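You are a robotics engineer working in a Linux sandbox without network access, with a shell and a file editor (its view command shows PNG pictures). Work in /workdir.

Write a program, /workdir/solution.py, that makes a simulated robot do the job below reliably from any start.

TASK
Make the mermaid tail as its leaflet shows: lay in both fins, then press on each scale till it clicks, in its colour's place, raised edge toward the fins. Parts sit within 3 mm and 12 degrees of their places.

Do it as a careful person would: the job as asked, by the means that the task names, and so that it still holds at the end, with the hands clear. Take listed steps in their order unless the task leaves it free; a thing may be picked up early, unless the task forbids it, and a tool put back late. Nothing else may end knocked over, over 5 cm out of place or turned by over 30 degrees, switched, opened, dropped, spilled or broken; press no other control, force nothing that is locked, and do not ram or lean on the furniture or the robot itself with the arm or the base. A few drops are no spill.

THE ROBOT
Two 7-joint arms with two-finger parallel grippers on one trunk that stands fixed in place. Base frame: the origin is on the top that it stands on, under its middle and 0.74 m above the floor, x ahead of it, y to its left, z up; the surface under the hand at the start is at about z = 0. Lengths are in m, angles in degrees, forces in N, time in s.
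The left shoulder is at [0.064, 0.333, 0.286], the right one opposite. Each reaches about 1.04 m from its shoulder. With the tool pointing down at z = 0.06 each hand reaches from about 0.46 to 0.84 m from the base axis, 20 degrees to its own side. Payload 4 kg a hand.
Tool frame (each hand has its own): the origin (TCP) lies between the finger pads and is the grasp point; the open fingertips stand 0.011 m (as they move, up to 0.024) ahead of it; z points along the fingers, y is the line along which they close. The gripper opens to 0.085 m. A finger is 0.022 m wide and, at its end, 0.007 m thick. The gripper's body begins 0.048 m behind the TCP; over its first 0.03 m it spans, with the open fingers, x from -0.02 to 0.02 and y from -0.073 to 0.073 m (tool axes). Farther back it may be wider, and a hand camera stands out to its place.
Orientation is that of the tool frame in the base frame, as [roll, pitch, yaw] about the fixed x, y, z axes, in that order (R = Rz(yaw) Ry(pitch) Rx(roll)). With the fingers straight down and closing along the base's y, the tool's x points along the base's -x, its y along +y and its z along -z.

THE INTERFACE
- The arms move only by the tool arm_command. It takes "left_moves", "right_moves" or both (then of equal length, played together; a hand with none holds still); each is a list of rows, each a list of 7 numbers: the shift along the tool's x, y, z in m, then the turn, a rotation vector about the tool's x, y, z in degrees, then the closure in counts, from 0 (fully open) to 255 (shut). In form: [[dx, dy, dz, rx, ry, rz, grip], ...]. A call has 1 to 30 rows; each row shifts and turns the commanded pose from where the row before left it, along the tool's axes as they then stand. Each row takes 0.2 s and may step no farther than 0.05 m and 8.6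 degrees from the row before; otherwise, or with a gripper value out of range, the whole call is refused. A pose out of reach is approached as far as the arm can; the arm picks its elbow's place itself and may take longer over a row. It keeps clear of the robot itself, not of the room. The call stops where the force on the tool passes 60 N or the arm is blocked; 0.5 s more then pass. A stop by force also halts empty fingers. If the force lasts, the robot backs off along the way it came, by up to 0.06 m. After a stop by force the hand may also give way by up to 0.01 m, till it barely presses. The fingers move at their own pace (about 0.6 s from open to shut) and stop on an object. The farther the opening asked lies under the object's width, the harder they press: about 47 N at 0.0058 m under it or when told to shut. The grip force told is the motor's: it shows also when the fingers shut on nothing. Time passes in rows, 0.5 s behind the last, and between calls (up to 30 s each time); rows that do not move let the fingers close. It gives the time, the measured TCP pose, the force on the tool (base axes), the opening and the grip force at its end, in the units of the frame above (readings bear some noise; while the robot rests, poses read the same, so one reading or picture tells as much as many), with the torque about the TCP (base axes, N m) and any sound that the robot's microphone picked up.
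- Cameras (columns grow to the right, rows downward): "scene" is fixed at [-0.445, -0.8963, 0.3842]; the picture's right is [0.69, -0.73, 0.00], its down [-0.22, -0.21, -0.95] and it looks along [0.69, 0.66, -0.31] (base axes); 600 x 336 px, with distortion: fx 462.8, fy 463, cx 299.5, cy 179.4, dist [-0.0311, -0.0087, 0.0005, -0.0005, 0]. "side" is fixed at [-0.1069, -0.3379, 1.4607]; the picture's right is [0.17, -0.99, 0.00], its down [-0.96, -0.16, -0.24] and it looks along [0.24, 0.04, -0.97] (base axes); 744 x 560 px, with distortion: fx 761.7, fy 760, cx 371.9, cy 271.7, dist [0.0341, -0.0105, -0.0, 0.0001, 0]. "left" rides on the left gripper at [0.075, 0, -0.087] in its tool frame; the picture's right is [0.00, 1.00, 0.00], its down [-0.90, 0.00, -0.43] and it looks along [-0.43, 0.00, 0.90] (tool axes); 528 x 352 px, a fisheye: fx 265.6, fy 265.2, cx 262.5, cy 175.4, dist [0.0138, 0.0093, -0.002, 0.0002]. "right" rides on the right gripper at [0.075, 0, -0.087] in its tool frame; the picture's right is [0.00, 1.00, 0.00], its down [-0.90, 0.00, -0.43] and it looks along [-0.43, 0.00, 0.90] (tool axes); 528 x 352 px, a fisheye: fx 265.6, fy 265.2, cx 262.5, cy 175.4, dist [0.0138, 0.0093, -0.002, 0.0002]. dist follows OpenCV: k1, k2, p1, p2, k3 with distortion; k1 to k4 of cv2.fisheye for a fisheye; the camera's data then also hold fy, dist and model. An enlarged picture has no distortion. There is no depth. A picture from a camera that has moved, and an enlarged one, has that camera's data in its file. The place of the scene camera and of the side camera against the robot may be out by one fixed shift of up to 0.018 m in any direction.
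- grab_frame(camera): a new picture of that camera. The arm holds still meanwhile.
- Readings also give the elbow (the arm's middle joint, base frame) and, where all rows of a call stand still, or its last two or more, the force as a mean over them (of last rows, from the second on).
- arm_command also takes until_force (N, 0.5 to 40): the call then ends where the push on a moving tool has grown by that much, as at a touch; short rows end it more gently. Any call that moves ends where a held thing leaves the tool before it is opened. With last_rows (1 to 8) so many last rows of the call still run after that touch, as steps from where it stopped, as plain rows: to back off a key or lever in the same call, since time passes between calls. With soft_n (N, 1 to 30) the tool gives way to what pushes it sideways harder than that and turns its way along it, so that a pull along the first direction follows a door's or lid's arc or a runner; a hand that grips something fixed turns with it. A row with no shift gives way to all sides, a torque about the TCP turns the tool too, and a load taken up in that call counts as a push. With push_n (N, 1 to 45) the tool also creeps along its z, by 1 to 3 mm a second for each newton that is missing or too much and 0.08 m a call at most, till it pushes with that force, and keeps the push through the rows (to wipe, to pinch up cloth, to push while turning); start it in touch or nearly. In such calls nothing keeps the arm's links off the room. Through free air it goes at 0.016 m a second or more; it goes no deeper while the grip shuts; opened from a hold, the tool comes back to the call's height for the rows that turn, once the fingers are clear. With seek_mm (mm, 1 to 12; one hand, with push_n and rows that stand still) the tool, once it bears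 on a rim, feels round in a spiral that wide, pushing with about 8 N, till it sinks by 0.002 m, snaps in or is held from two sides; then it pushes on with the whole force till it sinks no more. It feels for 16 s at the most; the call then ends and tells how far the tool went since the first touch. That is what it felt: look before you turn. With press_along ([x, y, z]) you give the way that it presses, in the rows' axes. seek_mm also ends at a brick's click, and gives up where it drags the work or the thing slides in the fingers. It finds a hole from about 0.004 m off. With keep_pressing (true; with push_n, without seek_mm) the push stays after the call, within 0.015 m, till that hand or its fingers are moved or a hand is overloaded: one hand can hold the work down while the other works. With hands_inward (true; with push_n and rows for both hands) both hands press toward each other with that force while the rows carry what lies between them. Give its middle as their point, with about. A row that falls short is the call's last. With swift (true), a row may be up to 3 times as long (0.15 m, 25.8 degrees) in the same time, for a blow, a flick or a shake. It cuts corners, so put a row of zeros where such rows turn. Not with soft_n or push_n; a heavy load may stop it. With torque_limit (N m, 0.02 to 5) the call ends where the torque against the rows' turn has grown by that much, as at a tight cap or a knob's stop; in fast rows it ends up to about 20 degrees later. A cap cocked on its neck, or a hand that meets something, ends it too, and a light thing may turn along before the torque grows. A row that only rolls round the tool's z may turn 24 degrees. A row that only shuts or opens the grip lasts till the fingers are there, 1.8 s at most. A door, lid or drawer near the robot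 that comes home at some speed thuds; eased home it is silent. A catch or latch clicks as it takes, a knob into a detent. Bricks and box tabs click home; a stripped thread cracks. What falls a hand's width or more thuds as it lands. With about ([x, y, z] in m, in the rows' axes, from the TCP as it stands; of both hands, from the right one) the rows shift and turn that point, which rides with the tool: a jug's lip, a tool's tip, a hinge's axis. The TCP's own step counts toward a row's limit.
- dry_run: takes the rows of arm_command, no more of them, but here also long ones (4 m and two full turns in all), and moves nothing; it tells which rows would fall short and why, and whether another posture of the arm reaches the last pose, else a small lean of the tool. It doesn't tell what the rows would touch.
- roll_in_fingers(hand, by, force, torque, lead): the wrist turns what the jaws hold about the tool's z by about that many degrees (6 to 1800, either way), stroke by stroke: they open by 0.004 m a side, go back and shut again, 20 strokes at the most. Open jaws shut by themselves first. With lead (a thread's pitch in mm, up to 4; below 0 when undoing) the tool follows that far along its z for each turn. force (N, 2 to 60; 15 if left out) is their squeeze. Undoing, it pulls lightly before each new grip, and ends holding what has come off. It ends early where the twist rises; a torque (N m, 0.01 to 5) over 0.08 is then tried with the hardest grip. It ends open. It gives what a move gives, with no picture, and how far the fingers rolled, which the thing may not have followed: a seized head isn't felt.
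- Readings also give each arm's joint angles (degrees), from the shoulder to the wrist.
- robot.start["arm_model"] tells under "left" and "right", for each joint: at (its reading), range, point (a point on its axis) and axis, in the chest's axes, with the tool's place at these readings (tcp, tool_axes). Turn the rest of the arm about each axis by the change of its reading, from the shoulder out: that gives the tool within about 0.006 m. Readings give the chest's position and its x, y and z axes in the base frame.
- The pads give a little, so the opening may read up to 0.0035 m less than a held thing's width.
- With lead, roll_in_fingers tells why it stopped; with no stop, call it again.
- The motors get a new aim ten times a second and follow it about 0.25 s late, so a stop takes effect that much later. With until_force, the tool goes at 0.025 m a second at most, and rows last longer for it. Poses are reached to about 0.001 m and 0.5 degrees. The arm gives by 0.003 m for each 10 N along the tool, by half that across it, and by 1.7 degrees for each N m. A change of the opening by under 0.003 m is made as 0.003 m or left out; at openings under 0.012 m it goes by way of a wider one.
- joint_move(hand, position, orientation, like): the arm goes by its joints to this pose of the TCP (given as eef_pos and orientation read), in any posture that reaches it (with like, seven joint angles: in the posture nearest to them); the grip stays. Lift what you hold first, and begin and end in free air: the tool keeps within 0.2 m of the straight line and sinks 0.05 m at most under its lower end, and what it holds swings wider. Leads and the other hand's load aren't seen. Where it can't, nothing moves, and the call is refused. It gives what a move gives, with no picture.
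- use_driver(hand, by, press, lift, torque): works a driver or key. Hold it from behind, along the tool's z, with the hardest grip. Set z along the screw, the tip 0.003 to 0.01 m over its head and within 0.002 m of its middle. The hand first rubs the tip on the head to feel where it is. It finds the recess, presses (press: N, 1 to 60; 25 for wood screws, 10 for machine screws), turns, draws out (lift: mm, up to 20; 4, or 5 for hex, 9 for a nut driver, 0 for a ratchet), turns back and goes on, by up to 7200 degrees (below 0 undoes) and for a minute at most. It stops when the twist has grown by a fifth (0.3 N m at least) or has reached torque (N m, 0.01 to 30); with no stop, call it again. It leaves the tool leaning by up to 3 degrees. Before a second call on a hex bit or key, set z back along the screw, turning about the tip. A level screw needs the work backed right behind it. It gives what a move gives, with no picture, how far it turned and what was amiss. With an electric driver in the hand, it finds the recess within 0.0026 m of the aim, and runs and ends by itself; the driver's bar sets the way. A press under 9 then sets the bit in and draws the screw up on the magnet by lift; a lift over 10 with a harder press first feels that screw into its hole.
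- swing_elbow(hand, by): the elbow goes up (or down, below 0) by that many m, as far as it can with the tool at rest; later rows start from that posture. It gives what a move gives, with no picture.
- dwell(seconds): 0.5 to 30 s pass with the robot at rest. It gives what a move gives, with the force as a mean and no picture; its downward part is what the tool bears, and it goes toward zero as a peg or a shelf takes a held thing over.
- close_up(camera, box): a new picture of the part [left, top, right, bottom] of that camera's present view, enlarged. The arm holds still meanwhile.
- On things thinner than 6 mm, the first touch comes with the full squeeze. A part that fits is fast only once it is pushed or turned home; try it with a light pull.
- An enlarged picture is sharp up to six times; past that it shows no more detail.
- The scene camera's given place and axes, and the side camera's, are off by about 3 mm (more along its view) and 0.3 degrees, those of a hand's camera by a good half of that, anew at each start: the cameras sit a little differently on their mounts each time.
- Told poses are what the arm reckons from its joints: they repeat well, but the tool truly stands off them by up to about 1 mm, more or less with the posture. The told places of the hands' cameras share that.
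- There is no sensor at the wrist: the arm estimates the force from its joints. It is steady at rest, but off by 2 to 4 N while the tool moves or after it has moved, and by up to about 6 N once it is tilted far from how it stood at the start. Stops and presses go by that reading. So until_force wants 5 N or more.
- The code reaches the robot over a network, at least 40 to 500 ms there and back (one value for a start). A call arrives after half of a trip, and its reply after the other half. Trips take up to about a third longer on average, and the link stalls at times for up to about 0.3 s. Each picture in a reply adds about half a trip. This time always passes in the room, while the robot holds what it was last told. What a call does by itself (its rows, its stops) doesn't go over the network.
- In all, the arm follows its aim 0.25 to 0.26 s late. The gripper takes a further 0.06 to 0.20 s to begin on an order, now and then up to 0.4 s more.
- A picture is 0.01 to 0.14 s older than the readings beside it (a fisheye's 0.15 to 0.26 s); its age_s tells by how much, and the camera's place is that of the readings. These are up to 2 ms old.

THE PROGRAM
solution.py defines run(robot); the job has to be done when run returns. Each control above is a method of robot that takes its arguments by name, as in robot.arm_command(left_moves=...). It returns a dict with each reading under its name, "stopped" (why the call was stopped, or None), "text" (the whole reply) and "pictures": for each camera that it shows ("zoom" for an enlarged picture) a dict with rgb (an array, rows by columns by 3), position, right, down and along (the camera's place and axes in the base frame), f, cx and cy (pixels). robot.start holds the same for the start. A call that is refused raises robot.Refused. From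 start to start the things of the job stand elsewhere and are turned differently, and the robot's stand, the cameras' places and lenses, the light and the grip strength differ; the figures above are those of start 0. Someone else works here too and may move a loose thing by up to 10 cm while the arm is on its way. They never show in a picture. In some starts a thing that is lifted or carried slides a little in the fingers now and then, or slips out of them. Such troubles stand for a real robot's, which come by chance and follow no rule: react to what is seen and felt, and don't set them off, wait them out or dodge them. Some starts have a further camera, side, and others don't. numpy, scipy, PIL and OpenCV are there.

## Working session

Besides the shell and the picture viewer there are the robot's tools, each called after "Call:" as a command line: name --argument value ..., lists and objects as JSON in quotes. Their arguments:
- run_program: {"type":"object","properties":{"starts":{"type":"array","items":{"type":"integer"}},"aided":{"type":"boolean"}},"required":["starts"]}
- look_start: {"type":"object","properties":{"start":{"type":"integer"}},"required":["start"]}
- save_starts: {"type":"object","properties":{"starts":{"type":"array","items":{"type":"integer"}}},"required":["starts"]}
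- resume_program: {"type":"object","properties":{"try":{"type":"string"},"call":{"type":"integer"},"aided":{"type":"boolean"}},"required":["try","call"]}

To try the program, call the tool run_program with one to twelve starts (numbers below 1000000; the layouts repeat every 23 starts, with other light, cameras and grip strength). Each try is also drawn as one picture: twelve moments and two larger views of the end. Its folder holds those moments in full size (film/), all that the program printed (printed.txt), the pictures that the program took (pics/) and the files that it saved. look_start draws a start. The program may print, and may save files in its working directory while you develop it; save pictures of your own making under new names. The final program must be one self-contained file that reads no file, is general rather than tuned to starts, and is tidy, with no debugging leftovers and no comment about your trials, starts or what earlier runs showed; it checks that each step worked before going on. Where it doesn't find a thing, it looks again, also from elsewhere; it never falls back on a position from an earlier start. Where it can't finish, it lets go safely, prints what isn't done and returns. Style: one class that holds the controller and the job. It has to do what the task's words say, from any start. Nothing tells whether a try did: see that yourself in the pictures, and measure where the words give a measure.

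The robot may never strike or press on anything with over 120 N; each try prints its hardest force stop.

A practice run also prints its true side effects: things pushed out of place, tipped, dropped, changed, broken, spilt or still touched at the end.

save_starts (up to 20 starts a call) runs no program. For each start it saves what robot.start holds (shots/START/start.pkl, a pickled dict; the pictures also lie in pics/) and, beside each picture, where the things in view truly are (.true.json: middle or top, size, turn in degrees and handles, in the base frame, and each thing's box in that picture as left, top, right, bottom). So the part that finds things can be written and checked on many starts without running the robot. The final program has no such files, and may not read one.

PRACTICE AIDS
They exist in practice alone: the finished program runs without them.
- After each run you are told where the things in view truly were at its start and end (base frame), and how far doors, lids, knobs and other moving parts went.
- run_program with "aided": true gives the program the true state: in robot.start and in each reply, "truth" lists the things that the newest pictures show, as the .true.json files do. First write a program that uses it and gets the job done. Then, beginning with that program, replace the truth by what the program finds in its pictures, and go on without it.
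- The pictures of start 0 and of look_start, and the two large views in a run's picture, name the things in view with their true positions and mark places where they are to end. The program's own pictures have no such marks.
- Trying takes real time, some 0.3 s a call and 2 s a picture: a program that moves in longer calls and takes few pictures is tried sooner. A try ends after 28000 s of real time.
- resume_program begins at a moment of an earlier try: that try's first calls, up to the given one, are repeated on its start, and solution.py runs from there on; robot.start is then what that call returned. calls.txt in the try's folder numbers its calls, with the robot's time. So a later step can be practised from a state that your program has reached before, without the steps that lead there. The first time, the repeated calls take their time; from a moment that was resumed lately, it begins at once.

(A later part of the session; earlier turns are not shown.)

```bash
    def travel(self, hand, goal):
        """Goes by the joints to a posture. Tells whether it got there."""
        self.parked.discard(hand)
        for joints in self.route(hand, goal) or ():
            T = forward(self.arms[hand], joints)[2]
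            orientation = Rotation.from_matrix(T[:3, :3]).as_euler("xyz", degrees=True)
            try:
                arrived = self.call(self.robot.joint_move, hand=hand, position=origin(T).tolist(),
                                    orientation=orientation.tolist(), like=joints.tolist())
            except self.robot.Refused:
                return False
            self.aim[hand] = T if arrived else self.tool(hand)
            if not arrived or joints is goal:
                return arrived
        return False

    def park(self, hand):
        """Takes a hand out of the way, high up and to its own side."""
        arm = self.arms[hand]
        for bearing in (65, 50, 80):
            T = shift(*arm.shoulder[:2]) @ turn("z", bearing * np.sign(arm.shoulder[1])) @ shift(0.38, 0, 0.33) @ DOWN
            if hand in self.parked or self.travel(hand, np.r_[postures(arm, T)[0, :6], self.joints(hand)[6]]):
                self.parked.add(hand)
                return

    def make_way_for(self, hand):
        self.park(HANDS[hand == "left"])

    # ----------------------------------------------------------------------------- Looking

    def snap(self, hand, point, radius):
        """An enlarged picture of what lies within the radius of a point, with the robot masked out."""
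        self.call(self.robot.dwell, seconds=0.5)
        lens, tool = self.lens[hand], self.tool(hand)
        camera = tool @ self.mount[hand]
        ahead = place(inv(camera), point)[0]
        size, half = np.array(lens["rgb"].shape[1::-1]), lens["f"] * min(np.arctan(radius / length(ahead)), 0.62)
        middle = [lens["cx"], lens["cy"]] + unit(ahead[:2]) * lens["f"] * np.radians(angle_between(ahead, UP))
        middle = np.clip(middle, half, size - half)
        picture = self.robot.close_up(camera=hand, box=np.r_[middle - half, middle + half].tolist())["pictures"]["zoom"]
        view = Record(rgb=picture["rgb"], f=picture["f"], centre=np.array([picture["cx"], picture["cy"]]), hand=hand,
                      tool=tool, camera=camera, distance=length(ahead), hidden=np.zeros(picture["rgb"].shape[:2], np.uint8))
        for corners in box_corners(hand_boxes(self.state[hand + "_width"])[:4]):
            for side in (1, -1):
                hide(view, place(tool, corners * [1, side, 1]), 3)
        ring = place(turn("z", np.arange(0, 360, 30)), np.array([[1.0, 0, 0]]))[:, 0] @ camera[:3, :3].T
        for *centre, size in np.r_[POLE, *(arm_balls(self.arms[h], self.joints(h))[:30 if h == hand else 48] for h in HANDS)]:
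            hide(view, centre + ring * size * 1.1)
        if hand in self.grey:
            classify(view, self.grey[hand])
        return view

    def look(self, hand, point, distance, radius, slant=25, away_from=(), across=()):
        """Takes the camera to a clear view of a point, and the picture; None if there is no such view.

        It is best `slant` off the vertical, from another side than the places in `away_from`, with the
        picture's rows square to the directions in `across`.
        """
        self.make_way_for(hand)
        arm, obstacles = self.arms[hand], self.landmarks(hand)
        around, off = every(np.arange(0, 360, 30), [0, 12, 25, 38])
        eyes = shift(*point) @ turn("z", around) @ turn("y", off) @ shift(z=distance)
        sight = place(eyes, np.outer(np.linspace(-0.9, 0, 10), distance * UP))
        free = (length(sight[:, :, None] - obstacles[:, :3]) - obstacles[:, 3]).min((1, 2))
        cost = 3 * np.abs(off - slant) + 4000 * np.maximum(0.035 - free, 0)
        for other in away_from:
            cost += 4 * np.maximum(48 - angle_between(origin(eyes) - point, other - point), 0)
        cameras = eyes[:, None] @ turn("z", np.arange(0, 360, 30)) @ DOWN @ turn("x", -12 if radius < 0.15 else -5)
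        cost = cost[:, None] + sum(70 * np.abs(cameras[..., :3, 0] @ direction) for direction in across)
        tools = cameras @ inv(self.mount[hand])
        joints = postures(arm, tools)
        cost = cost[..., None] + strain(arm, joints) + 0.15 * np.nan_to_num(np.abs(joints - self.joints(hand)).max(-1))
        refusals = 0
        for i in zip(*np.unravel_index(np.argsort(cost, None)[:min(np.isfinite(cost).sum(), 600)], cost.shape)):
            if tools[i[:2]][2, 3] > TRAVEL_HEIGHT and clearance(tools[i[:2]], OPEN, obstacles) > 0.03:
                if self.travel(hand, joints[i]):
                    return self.snap(hand, point, radius)
                refusals += 1
                if refusals > 5:
                    break
        return None

    @staticmethod
    def hand_near(point):
        return HANDS[int(point[1] < 0)]

    def survey(self, x):
        """Pictures of the whole table from above, taken along a line this far ahead."""
        views = []
        for hand in sorted(HANDS, key=lambda name: name in self.parked):
            self.set_opening(hand, OPEN)
            spots = [np.array([x, y * np.sign(self.arms[hand].shoulder[1]), 0]) for y in (0.1, 0.32, 0.54, 0.74)]
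            taken = [(self.look(hand, spot, 0.43, 1, slant=0, across=[np.array([0, 1, 0])]), spot) for spot in spots]
            taken = [(view, spot) for view, spot in taken if view]
            if not taken:
                raise RuntimeError(f"the {hand} hand cannot get above the table")
            if hand not in self.grey:
                seen = np.concatenate([read(tones(view.rgb), project(view, CELLS))[apart(CELLS, spot) < 0.25]
                                       for view, spot in taken[:2]])
                self.grey[hand] = np.median(seen[(length(seen[:, :2]) < 0.13) & (seen[:, 2] > 4.3)], 0)
                for view, _ in taken:
                    classify(view, self.grey[hand])
            views += [view for view, _ in taken]
        return views

    def find_fixtures(self, views):
        """Finds the leaflet, the boards and the form. Tells whether the form was there."""
        leaflet = locate_leaflet(views)
        if leaflet is not None:
            self.leaflet = leaflet
            for view in views:
                hide(view, place(leaflet, LEAFLET.hull), 5)
        wood, self.boards = from_above(views, "wood"), []
        while (board := locate(BOARD, "wood", views, wood, range(0, 90, 4))) is not None:
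            self.boards.append(board)
            wood[apart(CELLS, origin(board)) < 0.12] = 0
        return self.find_form(views)

    def find_form(self, views):
        teal = from_above(views, "teal")
        if self.laid:
            teal += sum(from_above(views, colour) for colour in STRAY[:3])
        form = locate(FORM, "teal", views, teal, range(0, 360, 4))
        if form is not None:
            self.form = form
        return form is not None

    def calibrate_cameras(self):
        """Finds each hand camera's true mount from four views of the form."""
        for hand in sorted(HANDS, key=lambda name: name in self.parked):
            for _ in range(3):
                views = []
                for distance in (0.33, 0.26, 0.33, 0.26):
                    view = self.look(hand, origin(self.form), distance, 0.2, away_from=[origin(v.camera) for v in views],
                                     across=[v.camera[:3, 0] for v in views[-1:]])
                    views += [view] if view else []
                if len(views) > 1 and (result := calibrate(views, self.form, self.mount[hand])):
                    self.form, self.mount[hand] = result
                    break
                self.find_form(views[-2:] or self.survey(0.33))

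    def laid_parts(self):
        return [Record(kind=spot.kind, pose=self.form @ spot.foot @ SHAPES[spot.kind].rest) for spot in self.laid]

    def chart(self, views, centre, radius):
        """Notes the coloured patches within the radius that no known part explains."""
        for view in views:
            hide(view, place(self.leaflet, LEAFLET.hull), 5)
            for part in self.loose + self.laid_parts():
                for colour in {COLOURS[part.kind], "white"}:
                    paint(view, view.likely[colour], hull_points(SHAPES[part.kind], part.pose), 0, int(0.004 * view.f / view.distance))
        likely = np.array([np.full(self.stray.shape, 0.45)] + [from_above(views, colour) for colour in STRAY])
        cells = np.isfinite(shows(views, "table", CELLS)).any(0) & (apart(CELLS, centre) < radius)
        self.stray[cells] = (likely.argmax(0) * (CELLS[..., 0] < self.leaflet[0, 3] + 0.13))[cells]

    def take_stock(self, views, centre, radius):
        """Brings the list of loose parts up to date within the radius."""
        for view in views:
            hide(view, place(self.leaflet, LEAFLET.hull), 3)
        near = [part for part in self.loose if apart(origin(part.pose), centre) < radius + 0.02]
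        found = find_parts(views, centre, radius, near, self.laid_parts())
        for part in near:
            colour = shows(views, COLOURS[part.kind], place(part.pose, inner_points(SHAPES[part.kind]))[None])
            gone = np.isfinite(colour).mean() > 0.4 and mean_seen(colour, None) < 0.3
            if gone or apart(origin(part.pose), centre) < 0.03 or any(apart(origin(part.pose), origin(new.pose)) < 0.018
                                                                       and new.kind == part.kind for new in found):
                self.forget(part)
        self.loose += [self.settled(part) for part in found]
        self.chart(views, centre, radius + 0.03)

    def forget(self, part):
        self.loose = [other for other in self.loose if other is not part]

    def settled(self, part):
        """The part, set exactly level and down if it is seen to stand on the table or a board."""
        foot = foot_of(part)
        for height in (0, BOARD.top):
            if abs(foot[2, 3] - height) < 0.0022 and angle_between(foot[:3, 2], UP) < 3.5:
                rest = SHAPES[part.kind].rest
                part.pose = shift(*origin(part.pose)[:2], height) @ turn("z", heading(foot)) @ shift(-rest[0, 3]) @ rest
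        return part

    def inspect(self, hand, point, radius=0.07, first=None):
        """Takes stock around a point from two sides."""
        first = first or self.look(hand, point, 0.25, radius + 0.035)
        second = first and self.look(hand, point, 0.25, radius + 0.035, away_from=[origin(first.camera)])
        if second:
            self.take_stock([first, second], point, radius)

    def missing(self):
        """How many parts are not accounted for."""
        kinds = [spot.kind for spot in FORM.places[len(self.laid):]]
        return sum(max(kinds.count(kind) - sum(part.kind == kind for part in self.loose), 0) for kind in SHAPES)

    def explore(self):
        """Inspects the unexplained patches: all plain ones, and faint ones while parts are missing."""
        visited = np.zeros(self.stray.shape, bool)
        for least in (0.75, 0.35):
            for hand in sorted(HANDS, key=lambda name: name in self.parked):
                side = CELLS[..., 1] * self.arms[hand].shoulder[1] >= 0
                while least > 0.5 or self.missing():
                    cover = cv2.GaussianBlur(np.isin(self.stray, (1, 2, 3)).astype(np.float32), (0, 0), 2) * (side & ~visited)
                    peaks = (cover > least) & (cover == ndimage.maximum_filter(cover, 9))
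                    if not peaks.any():
                        break
                    point = CELLS[peaks][apart(CELLS[peaks], origin(self.tool(hand))).argmin()] + 0.003 * UP
                    self.set_opening(hand, OPEN)
                    self.inspect(hand, point)
                    visited |= apart(CELLS, point) < 0.03

    def search_near(self, hand, point):
        """Looks for a part that is no longer where it was."""
        self.set_opening(hand, OPEN)
        point = point * [1, 1, 0]
        view = self.look(hand, point, 0.38, 1, slant=0)
        other = view and self.look(hand, point, 0.38, 1, slant=12, across=[view.camera[:3, 0]])
        if other:
            self.chart([view, other], point, 0.25)
            self.explore()

    def search_everywhere(self, x):
        views = self.survey(x)
        if not self.find_fixtures(views):
            return False
        self.loose = []
        self.chart(views, np.zeros(3), 2)
        return True

    # ---------------------------------------------------------------------------- Planning

    def clutter(self, without=None):
        """Everything low on the table, as balls."""
        parts = [solid_of(part) for part in self.loose + self.laid_parts() if part is not without]
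        patches = ndimage.binary_opening(self.stray > 0, np.ones((3, 3)))
        heights = np.where(self.stray[patches] == len(STRAY), 0.035, 0.02)
        return np.concatenate([placed_balls(self.form, FORM.solid), balls(np.c_[CELLS[patches][:, :2], heights], CELL),
                               *(placed_balls(board, BOARD.solid) for board in self.boards), *parts])

    def obstacles(self, hand, point, without=None):
        """What a hand that comes down at a point may meet; the other arm will have left its foot only."""
        low = self.clutter(without)
        feet = [arm_balls(self.arms[name], self.joints(name))[:12] for name in HANDS]
        tall = np.concatenate([POLE, placed_balls(self.leaflet, LEAFLET.solid), *feet]) + [0, 0, 0, 0.003]
        return np.r_[low[apart(low, point) < 0.06], low[apart(low, point) < 0.15][::7], tall[apart(tall, point) < 0.35]]

    @staticmethod
    def gap(tool, width, obstacles):
        """The least gap to the obstacles while the hand comes down, grips a part of this width and leaves."""
        gap = clearance(tool, width + ROOM, obstacles)
        if gap > 0:
            way = np.array([shift(z=0.015) @ tool, tool @ shift(z=-0.03), backed_off(tool)])
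            gap = min(gap, clearance(tool, width, obstacles), *clearance(way, width + ROOM, obstacles))
        return gap

    def tightness(self, tool, width, obstacles):
        gap = self.gap(tool, width, obstacles)
        return 25000 * max(0.005 - gap, 0) if gap > LEAST_GAP else np.inf

    def placing_costs(self, spot):
        """For each hand, the cost of putting a part into its place with each grasp."""
        shape = SHAPES[spot.kind]
        goal = self.form @ spot.foot @ shape.rest
        tools, costs = goal @ shape.grasps.tools, {}
        for hand in HANDS:
            obstacles = self.obstacles(hand, origin(goal))
            costs[hand] = np.where(shape.grasps.direct, approaches(self.arms[hand], tools)[0], np.inf)
            for i in np.flatnonzero(np.isfinite(costs[hand])):
                costs[hand][i] += self.tightness(tools[i], shape.grasps.width[i], obstacles)
        return costs

    def resting_places(self, shape, onward):
        """Free level poses on the table for a part, and the cost of taking it on from each with the `onward` costs."""
        clutter = np.r_[self.clutter()[::3], self.landmarks("left"), self.landmarks("right")]
        clutter = clutter[clutter[:, 2] < 0.12].astype(np.float32)
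        table = cv2.convexHull(np.r_[placed_balls(self.form, FORM.solid), self.used][:, :2].astype(np.float32))
        points = np.array([point for point in CELLS[::5, ::5].reshape(-1, 3)
                           if cv2.pointPolygonTest(table, tuple(point[:2]), True) > -0.01])
        free = np.array([(apart(clutter, point) - clutter[:, 3]).min() for point in points]) - length(shape.outline).max()
        chosen = []
        for i in np.argsort(-free):
            if free[i] > 0.006 and len(chosen) < 50 and (apart(points[chosen], points[i]) > 0.045).all():
                chosen.append(i)
        i, yaw = every(np.array(chosen, int), np.arange(0, 360, 30))
        poses = shift(points[i, 0], points[i, 1]) @ turn("z", yaw) @ shape.rest
        cost = np.full(len(poses), np.inf)
        for hand in HANDS:
            total = onward[hand] + shape.grasps.cost
            for k in np.argsort(total)[:min(np.isfinite(total).sum(), 6)]:
                cost = np.minimum(cost, total[k] + approaches(self.arms[hand], poses @ shape.grasps.tools[k])[0])
        return Record(poses=poses, cost=cost + 5000 * np.maximum(0.035 - free[i], 0))

    def choose_rest(self, hand, grasp, width, rests, part):
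        """The best of the resting places to which a hand can take a part, held by this grasp; None if none."""
        tools = rests.poses @ grasp
        cost = rests.cost + approaches(self.arms[hand], tools)[0] + 100 * apart(origin(tools), origin(part.pose))
        for i in np.argsort(cost)[:min(np.isfinite(cost).sum(), 12)]:
            if self.gap(tools[i], width, self.obstacles(hand, origin(tools[i]), part)) > LEAST_GAP:
                return rests.poses[i]
        return None

    def plan(self, parts, placing, direct):
        """The easiest way to take one of the parts, to its place if `direct` allows, else to a resting place."""
        options, obstacles, rests, best = [], {}, None, None
        for n, part in enumerate(parts):
            grasps = SHAPES[part.kind].grasps
            tools = part.pose @ grasps.tools
            bother = 150 * (1 - part.score) + sum(40 + 80 * np.abs(tools[:, :3, 1] @ tool[:3, 1]) ** 4
                                                  for tool in self.mishaps if apart(origin(tool), origin(part.pose)) < 0.04)
            for hand in HANDS:
                cost, joints = approaches(self.arms[hand], tools)
                onward = np.minimum(placing[hand], RELAY_COST) if direct else RELAY_COST
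                cost = cost + grasps.cost + bother + onward + 25 * (hand in self.parked)
                options += [(cost[i], n, hand, i, joints[i]) for i in np.flatnonzero(np.isfinite(cost))]
        for cost, n, hand, i, joints in sorted(options, key=lambda option: option[0]):
            if best and cost >= best.cost:
                break
            part, shape = parts[n], SHAPES[parts[n].kind]
            grasp, width = shape.grasps.tools[i], shape.grasps.width[i]
            if (n, hand) not in obstacles:
                obstacles[n, hand] = self.obstacles(hand, origin(part.pose), part)
            cost += self.tightness(part.pose @ grasp, width, obstacles[n, hand])
            if cost < (best.cost if best else np.inf):
                straight = direct and placing[hand][i] < RELAY_COST
                if not straight:
                    rests = rests or self.resting_places(shape, placing)
                if straight or self.choose_rest(hand, grasp, width, rests, part) is not None:
                    best = Record(cost=cost, part=part, hand=hand, grasp=grasp, width=width, joints=joints,
                                  direct=straight, placing=placing)
        return best

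    def uncovered(self, parts):
        return [part for part in parts if not any(covers(other, part) for other in self.loose)]

    def next_move(self, spot):
        """What to take next for a place: a part for it, or else one that is in the way."""
        wanted = [part for part in self.loose if part.kind == spot.kind]
        plan = self.plan(self.uncovered(wanted), self.placing_costs(spot), True)
        if plan:
            return plan
        points = [origin(self.form @ spot.foot)] + [origin(part.pose) for part in wanted]
        covering = [other for other in self.loose if any(covers(other, part) for part in wanted)]
        nearby = sorted(self.loose, key=lambda other: apart(np.array(points), origin(other.pose)).min())
        for other in self.uncovered(covering) + self.uncovered(nearby) + covering:
            if apart(np.array(points), origin(other.pose)).min() < 0.1:
                any_grasp = np.where(SHAPES[other.kind].grasps.direct, 0, np.inf)
                if plan := self.plan([other], dict.fromkeys(HANDS, any_grasp), False):
                    return plan
        return None

    # ---------------------------------------------------------------------------- Handling

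    def holding(self):
        """Whether the fingers still hold the part."""
        if self.held and self.state[self.held.hand + "_width"] < self.held.width - 0.007:
            self.held = None
        return self.held is not None

    def pick(self, plan):
        """Looks at the part once more from above and takes it. Tells whether it is in the fingers."""
        hand, part = plan.hand, plan.part
        centre = origin(part.pose)
        self.make_way_for(hand)
        self.set_opening(hand, plan.width + ROOM)
        above = backed_off(part.pose @ plan.grasp)
        first = self.look(hand, centre, 0.25, 0.1, away_from=[origin(above @ self.mount[hand])])
        if not first or not self.travel(hand, plan.joints):
            self.mishaps.append(above)
            return False
        self.take_stock([first, self.snap(hand, centre, 0.085)], centre, 0.06)
        part = next((other for other in self.loose if same_place(other, part)), None)
        if part is None:
            self.mishaps.append(plan.part.pose @ plan.grasp)
            if self.missing():
                self.search_near(hand, centre)
            return False
        tool = part.pose @ plan.grasp
        if (angle_between(tool[:3, 0], above[:3, 0]) > 10 or angle_between(tool[:3, 2], above[:3, 2]) > 10
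                or self.gap(tool, plan.width, self.obstacles(hand, centre, part)) < LEAST_GAP - 0.001):
            return False
        self.move(hand, (tool @ shift(z=-0.025), 0.02))
        self.move(hand, (tool, 0.002), until_force=8)
        if length(origin(self.tool(hand)) - origin(tool)) < 0.003:
            self.set_opening(hand, plan.width - 0.012)
            if abs(self.state[hand + "_width"] - plan.width) < 0.003:
                self.held, plan.part = plan, part
                self.forget(part)
                self.back_off(hand, 0.012)
                return True
            self.set_opening(hand, plan.width + ROOM)
        self.mishaps.append(tool)
        self.back_off(hand)
        self.inspect(hand, centre)
        return False

    def measure_hold(self):
        """Finds how the part really sits in the fingers. Tells whether it could be made out."""
        held = self.held
        T = self.tool(held.hand) @ inv(held.grasp)
        view = self.snap(held.hand, origin(T), length(SHAPES[held.part.kind].outline).max() + 0.012)
        T, kind = view.tool @ inv(held.grasp), held.part.kind
        poses, scores = judge(kind, T[None], [view], [0.004, 0.002, 0.001, 0.0007, 0.0007], [0.002, 0.002, 0.001] + [0.05] * 3)
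        if scores[0] < 0.7:
            x, z, lean = every([-0.006, 0, 0.006], [0, 0.004], [-40, -20, 0, 20, 40])
            poses = view.tool @ shift(x, 0, z + fingertip(held.width)) @ turn("y", lean) @ shift(z=-fingertip(held.width)) @ inv(held.grasp)
            poses, scores = judge(kind, poses, [view], [0.006, 0.004, 0.002, 0.001, 0.0007], [0.004] * 3 + [0.2] * 3)
        if scores[0] > 0.6:
            held.grasp = inv(poses[0]) @ view.tool
        return scores[0] > 0.6

    def follow_form(self, view):
        """Refits the form in a view. Tells whether it is about where it was."""
        for part in self.laid_parts() + ([Record(kind=self.held.part.kind, pose=view.tool @ inv(self.held.grasp))] if self.held else []):
            hide(view, hull_points(SHAPES[part.kind], part.pose), 3)
        result = fit(FORM, self.form[None], [view], "teal", [0.008, 0.004, 0.002, 0.0015], [0.005, 0.005, 1e-5, 1e-5, 1e-5, 0.03])
        if result.support[0] > 0.6:
            self.form = result.poses[0]
        return result.support[0] > 0.6

    def hover(self, goal):
        """Carries the part above a pose. Tells whether it is there and still held."""
        held = self.held
        cost, joints = approaches(self.arms[held.hand], (goal @ held.grasp)[None])
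        arrived = np.isfinite(cost[0]) and self.travel(held.hand, joints[0])
        self.call(self.robot.dwell, seconds=0.5)
        return self.holding() and arrived

    def lower(self, goal):
        """Brings the part straight down to a pose. Gives how far above it the part stopped."""
        hand = self.held.hand
        tool = goal @ self.held.grasp
        self.move(hand, (shift(z=0.018) @ tool, 0.015), (shift(z=0.009) @ tool, 0.004), until_force=8)
        if self.holding():
            self.move(hand, (shift(z=-0.001) @ tool, 0.001), until_force=7)
        return self.tool(hand)[2, 3] - tool[2, 3]

    def let_go(self, goal):
        """Opens the fingers, draws back and looks how the part lies."""
        held, self.held = self.held, None
        self.set_opening(held.hand, held.width + ROOM)
        self.back_off(held.hand)
        self.loose.append(Record(kind=held.part.kind, pose=goal, score=0))
        self.inspect(held.hand, origin(goal), 0.03, self.snap(held.hand, origin(goal), 0.06))

    def put_in(self, spot):
        """Sets the held part into its place. Tells whether it was left there."""
        held, rest = self.held, SHAPES[spot.kind].rest
        self.clicked = False
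        for sideways in (0, 0, 0.0015, -0.0015, 0.003, -0.003):
            if not self.hover(self.form @ spot.foot @ rest):
                return False
            if not self.follow_form(self.snap(held.hand, origin(self.form @ spot.foot), 1)):
                self.find_form([self.look(held.hand, origin(self.form), 0.4, 1, slant=0)])
                continue
            if not self.measure_hold():
                return False
            goal = self.form @ spot.foot @ rest
            tool = goal @ held.grasp
            if (angle_between(tool[:3, 2], self.tool(held.hand)[:3, 2]) > 15
                    or self.gap(tool, held.width, self.obstacles(held.hand, origin(goal))) < 0):
                return False
            if self.lower(shift(*(tool[:2, 0] * sideways)) @ goal) < (0.002 if spot.kind == "fin" else 0.0035) and self.holding():
                self.let_go(goal)
                return True
            self.back_off(held.hand, 0.01)
            if not self.holding():
                break
        return False

    def set_aside(self):
        """Stands the held part on a free spot of the table. Tells whether it was left there."""
        held = self.held
        for _ in range(4):
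            rests = self.resting_places(SHAPES[held.part.kind], held.placing)
            goal = self.choose_rest(held.hand, held.grasp, held.width, rests, held.part)
            if goal is None:
                goal = held.part.pose
            if self.hover(goal):
                self.measure_hold()
                self.lower(goal)
                if self.holding():
                    self.let_go(goal)
                    return True
                self.back_off(held.hand)
            if not self.holding():
                return False
        raise RuntimeError("there is no place to put a part down")

    def press(self, spot):
        """Presses a scale that sits on its peg with the shut fingertips. Tells whether it clicked."""
        closing, lean = every([0, 90, 180, 270], [0, -12, 12, -25, 25])
        top = self.form @ spot.foot @ pose(SCALE.rest[:3, :3], 0.017 * UP)
        tools = top @ turn("z", closing - 90) @ DOWN @ turn("y", lean) @ shift(0.011 * np.sign(lean), 0, -fingertip(0))
        options = []
        for hand in HANDS:
            cost, joints = approaches(self.arms[hand], tools)
            cost = cost + 8 * np.abs(lean) + 10 * (closing % 180 > 0) + 25 * (hand in self.parked)
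            obstacles = self.obstacles(hand, origin(top), self.part_in(spot))
            options += [(cost[i] + 0.05 * np.abs(joints[i] - self.joints(hand)).max(), hand, tools[i], joints[i])
                        for i in np.flatnonzero(np.isfinite(cost)) if clearance(tools[i], 0, obstacles) > 0.001]
        for _, hand, tool, joints in sorted(options, key=lambda option: option[0])[:4]:
            self.make_way_for(hand)
            if self.travel(hand, joints):
                self.set_opening(hand, 0)
                self.move(hand, (shift(z=0.008) @ tool, 0.02))
                idle = self.state[hand + "_ft_force"][2]
                for _ in range(12):
                    force = self.state[hand + "_ft_force"][2] - idle
                    if self.clicked or force > 51 or not self.move(hand, (shift(z=-np.clip((53 - force) / 4000, 0.001, 0.006)) @ self.aim[hand], 0.002)):
                        break
                self.move(hand, (shift(z=0.012) @ tool, 0.006), (backed_off(tool), 0.02))
                return self.clicked
        return False

    # ---------------------------------------------------------------------------- The work

    def part_in(self, spot):
        """The loose part that lies properly in a place, if any."""
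        for part in self.loose:
            off = inv(self.form @ spot.foot) @ foot_of(part)
            if (part.kind == spot.kind and length(off[:2, 3]) < 0.0025 and abs(heading(off)) < 8
                    and off[2, 3] < (0.002 if spot.kind == "fin" else 0.004)
                    and angle_between(off[:3, 2], UP) < (3 if spot.kind == "fin" else 9)):
                return part
        return None

    def fill(self, spot):
        """Works on one place until its part is in."""
        searches = iter((0.28, 0.4, 0.33))
        for _ in range(25):
            if part := self.part_in(spot):
                if spot.kind == "fin" or self.clicked or self.press(spot):
                    self.forget(part)
                    self.laid.append(spot)
                    self.clicked = False
                    return
                self.inspect(self.hand_near(origin(part.pose)), origin(part.pose))
            elif plan := self.next_move(spot):
                if self.pick(plan) and not (plan.direct and self.holding() and self.put_in(spot)):
                    if not (self.holding() and self.set_aside()):
                        self.search_near(plan.hand, origin(self.tool(plan.hand)))
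            elif x := next(searches, None):
                self.search_everywhere(x)
                self.explore()
            else:
                break
        raise RuntimeError(f"the {spot.name} could not be put in")

    def work(self):
        if not any(self.search_everywhere(x) for x in (0.33, 0.27, 0.4)):
            raise RuntimeError("the form is not in sight")
        self.calibrate_cameras()
        self.explore()
        self.used = np.concatenate([solid_of(part) for part in self.loose] + [placed_balls(board, BOARD.solid) for board in self.boards])
        for spot in FORM.places:
            self.fill(spot)

    def run(self):
        try:
            self.work()
        except (RuntimeError, self.robot.Refused) as reason:
            print(f"Stopped: {reason}. Not done:", ", ".join(spot.name for spot in FORM.places[len(self.laid):]))
        for hand in HANDS:
            self.park(hand)


def run(robot):
    MermaidTail(robot).run()
E
cat > dev/debug.py <<'E'


# ---- debugging wrapper (development only)
import pickle, functools, traceback, os
np.set_printoptions(precision=1, suppress=True, linewidth=200)
LOG = open('log.txt', 'w'); REC = []; T0 = time.time(); DEPTH = [0]
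def log(*a): print(f'{time.time()-T0:5.0f}', ' ' * DEPTH[0], *a, file=LOG, flush=True)
def fp(T): return f"[{T[0,3]*1e3:.1f} {T[1,3]*1e3:.1f} {T[2,3]*1e3:.1f} y{heading(T):.1f} t{angle_between(T[:3,2],UP):.1f}]"
def fpart(p): return f"{p.kind}{fp(foot_of(p))}{p.score:.2f}"
def fd(T): return f"{origin(T)*1e3} {Rotation.from_matrix(T[:3,:3]).as_rotvec(degrees=True)}"
def world(j): return {k: pickle.loads(pickle.dumps(v)) for k, v in vars(j).items() if k not in ('robot', 'lens', 'state', 'ncall') and not callable(v)} | {'state': {k: v for k, v in j.state.items() if k not in ('pictures', 'text')}}
class Debug(MermaidTail):
    ncall = 0
    def call(self, control, **k):
        try: ok = super().call(control, **k)
        except self.robot.Refused as e:
            log('REFUSED', e, k); raise
        self.ncall += 1
        extra = [l for l in self.state['text'].split('\n') if l and not l.startswith(('t:', 'left_', 'right_', 'chest', 'left joints', 'right joints'))]
        if extra or not ok: log('#', self.ncall, self.state['t'], self.state['stopped'], str(extra)[:300])
        return ok
    def snap(self, hand, point, radius):
        v = super().snap(hand, point, radius); self.ncall += 1
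        v.id = len(REC); REC.append(dict(call=self.ncall, rgb=cv2.imencode('.png', v.rgb)[1], hidden=cv2.imencode('.png', v.hidden)[1], point=point, radius=radius, held=self.held and pickle.loads(pickle.dumps(self.held)), **{k: getattr(v, k) for k in ('f', 'centre', 'hand', 'tool', 'camera', 'distance')}))
        return v
    def travel(self, hand, goal):
        ok = super().travel(hand, goal)
        if not ok: log('TRAVEL FAILED', hand, self.joints(hand), goal)
        elif np.abs(self.joints(hand) - goal).max() > 15: log('odd posture', self.joints(hand), goal)
        return ok
    def find_fixtures(self, views):
        ok = super().find_fixtures(views); log('fixtures', [v.id for v in views], ok and fp(self.form), 'leaflet', fp(self.leaflet), [fp(b) for b in self.boards]); return ok
    def calibrate_cameras(self):
        m = dict(self.mount); super().calibrate_cameras(); log('calibrated', fp(self.form), [fd(inv(m[h]) @ self.mount[h]) for h in HANDS], 'views to', len(REC))
    def take_stock(self, views, centre, radius):
        old = list(self.loose); t = time.time(); STOCK.append(dict(ids=[v.id for v in views], centre=centre, radius=radius, world=world(self)))
        super().take_stock(views, centre, radius)
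        log('stock', len(STOCK) - 1, [v.id for v in views], centre * 1e3, f'{time.time()-t:.1f}s', *[fpart(p) for p in self.loose if not any(p is o for o in old)], 'missing', self.missing())
    def next_move(self, spot):
        t = time.time(); WORLDS.append((self.ncall, spot.name, world(self))); p = super().next_move(spot)
        log('== plan', len(WORLDS) - 1, 'call', self.ncall, spot.name, p and f"{p.hand} {fpart(p.part)} cost {p.cost:.0f} direct {p.direct} closing {heading(p.grasp @ turn('z', 90)):.0f} lean {angle_between(p.grasp[:3,2], -UP):.0f} slant {angle_between((p.part.pose@p.grasp)[:3,2], -UP):.0f}", f'{time.time()-t:.1f}s'); return p
    def pick(self, plan):
        ok = super().pick(plan); log('pick', ok or 'FAILED', self.state[plan.hand + '_width']); return ok
    def measure_hold(self):
        g = self.held.grasp; ok = super().measure_hold(); log('hold', len(REC) - 1, ok or 'FAILED', fd(g @ inv(self.held.grasp))); return ok
    def follow_form(self, view):
        ok = super().follow_form(view); log('form', view.id, ok or 'FAILED', fp(self.form)); return ok
    def lower(self, goal):
        h = self.held; d = super().lower(goal); log('lower', f'{d*1e3:.1f}', 'err', (origin(self.tool(h.hand)) - origin(goal @ h.grasp))[:2] * 1e3, 'F', np.array(self.state[h.hand + '_ft_force'])); return d
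    def let_go(self, goal):
        super().let_go(goal)
        for p in self.loose:
            if apart(origin(p.pose), origin(goal)) < 0.02: log('lies', fd(SHAPES[p.kind].rest @ inv(goal) @ foot_of(p)))
    def press(self, spot):
        self.peak = 0; ok = super().press(spot); log('press', ok or 'FAILED', f'{self.peak:.0f} N'); return ok
    def move(self, hand, *legs, **k):
        ok = super().move(hand, *legs, **k); self.peak = max(getattr(self, 'peak', 0), self.state[hand + '_ft_force'][2]); return ok
    def search_near(self, hand, point):
        log('SEARCH NEAR', point * 1e3); super().search_near(hand, point)
    def fill(self, spot):
        if len(self.laid) >= LIMIT: raise RuntimeError('limit')
        super().fill(spot)
STOCK = []; WORLDS = []; LIMIT = 99
def run(robot):
    j = Debug(robot)
    try: j.run()
    except Exception: log(traceback.format_exc()); print('CRASH', traceback.format_exc()[-600:])
    pickle.dump(dict(views=REC, stock=STOCK, worlds=WORLDS, end=world(j)), open('rec.pkl', 'wb'))
    print('laid', len(j.laid), f'{time.time()-T0:.0f}s real')
E
cat > make.sh <<'E'
#!/bin/bash
cd /workdir
for f in src/[1-5]*.py; do cat $f; case $f in *5_*) ;; *) echo;; esac; done > solution.py
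if [ "$1" != final ]; then cat dev/debug.py >> solution.py; [ -n "$1" ] && echo "LIMIT = $1" >> solution.py; fi
python3 -m py_compile solution.py && wc -l solution.py
E
chmod +x make.sh; ./make.sh 4; cat > dev/lib.py <<'E'
import sys,pickle,glob,warnings
sys.path.insert(0,'/workdir/dev')
exec(''.join(open(f).read() for f in sorted(glob.glob('/workdir/src/[1-5]*.py'))))
from mont import mont
np.set_printoptions(precision=2,suppress=True,linewidth=190)
def fp(T): return f"[{T[0,3]*1e3:.1f} {T[1,3]*1e3:.1f} {T[2,3]*1e3:.1f} y{heading(T):.1f} t{angle_between(T[:3,2],UP):.1f}]"
def fpart(p): return f"{p.kind}{fp(foot_of(p))}{p.score:.2f}"
def fd(T): return f"{origin(T)*1e3} {Rotation.from_matrix(T[:3,:3]).as_rotvec(degrees=True)}"
def load(run): return pickle.load(open(glob.glob(f'/workdir/runs/{run}')[0]+'/rec.pkl','rb'))
def view(d,i,cls=True):
    v=Record(**d['views'][i]); v.rgb=cv2.imdecode(v.rgb,-1); v.hidden=cv2.imdecode(v.hidden,-1); v.id=i
    if cls: classify(v,d['end']['grey'][v.hand])
    return v
def job(w):
    j=MermaidTail.__new__(MermaidTail); vars(j).update(pickle.loads(pickle.dumps(w))); return j
COL=dict(table=(90,90,90),white=(255,255,255),pink=(150,120,255),purple=(200,0,150),teal=(200,220,100),wood=(60,160,220),other=(0,0,255))
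def labels(view):
    im=sum(view.likely[m][...,None]*np.array(COL[m]) for m in MATERIALS); im[view.hidden>0]*=0.3
    return im.astype(np.uint8)
def draw(view,items=(),im=None):
    im=view.rgb[:,:,::-1].copy() if im is None else im
    for it in items:
        shape,T,txt=it if isinstance(it,tuple) else (SHAPES[it.kind],it.pose,f"{getattr(it,'score',0):.2f}")
        if (place(inv(view.camera),origin(T))[0,2])<0.02: continue
        uv=project(view,place(T,level(shape.outline,shape.top)))
        cv2.polylines(im,[(np.clip(uv,-3e3,3e3)*16).astype(np.int32)],True,(0,255,0),1,cv2.LINE_AA,4)
        if txt: cv2.putText(im,txt,tuple(int(x) for x in np.clip(project(view,origin(T)[None])[0],-999,999)-[25,0]),0,0.6,(0,0,0),2)
    cv2.putText(im,str(view.id),(5,25),0,0.8,(0,255,255),2)
    return im
def show(ims,cols=4,w=400): mont(ims,cols,'/workdir/dev/m.png',w)
E
cd dev; python3 - <<'E'
from lib import *
for sh in (SCALE,FIN):
    g=sh.grasps; T=sh.rest@g.tools
    gap=np.array([MermaidTail.gap(T[i],g.width[i],np.zeros((0,4))) for i in range(len(T))])*1000
    print(len(T),len(sh.rim),len(sh.solid)); print(gap[:39].reshape(-1,3 if sh is SCALE else 1).T[:,:13])
# contact point inside the pad and lowest corner
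g=SCALE.grasps
for i in (0,3,9,15,21,33): print(i,origin(inv(g.tools[i]))*1000-[0,0,fingertip(0.05)*1000], place(g.tools[i],box_corners(hand_boxes(0.05)[:1])[0])[:,2].min()*1000)
print(len(FORM.rim),len(FORM.solid),len(BOARD.solid),len(LEAFLET.solid))
E
```

```text
1364 solution.py
468 40 199
[[  2.97   1.82   1.82   1.38   1.38   1.67   1.67   1.34   1.34   1.12   1.12 -19.83   0.93]
 [  1.51   0.38   0.38  -0.02  -0.02  -0.27  -0.27  -0.26  -0.26  -0.74  -0.74 -21.85  -1.09]
 [  0.06  -0.26  -0.26  -0.75  -0.75  -1.6   -1.6   -2.29  -2.29  -2.8   -2.8  -23.87  -3.11]]
78 55 229
[[  5.5    4.32   4.32   3.87   3.87   4.17   4.17   3.82   3.82   3.59   3.59 -13.16   3.48]]
0 [ 0.  0. -2.] -2.0000000000000018
3 [ 2.4 -0.  -2. ] -3.177424805739706
9 [ 4.8 -0.  -2. ] -3.6314749979420338
15 [ 7.5 -0.  -2. ] -3.331887106360107
21 [ 7.5 -0.  -2. ] -3.675282371773551
33 [ 7.5 -0.  -2. ] -4.020017310884139
238 3481 2818 1440
```

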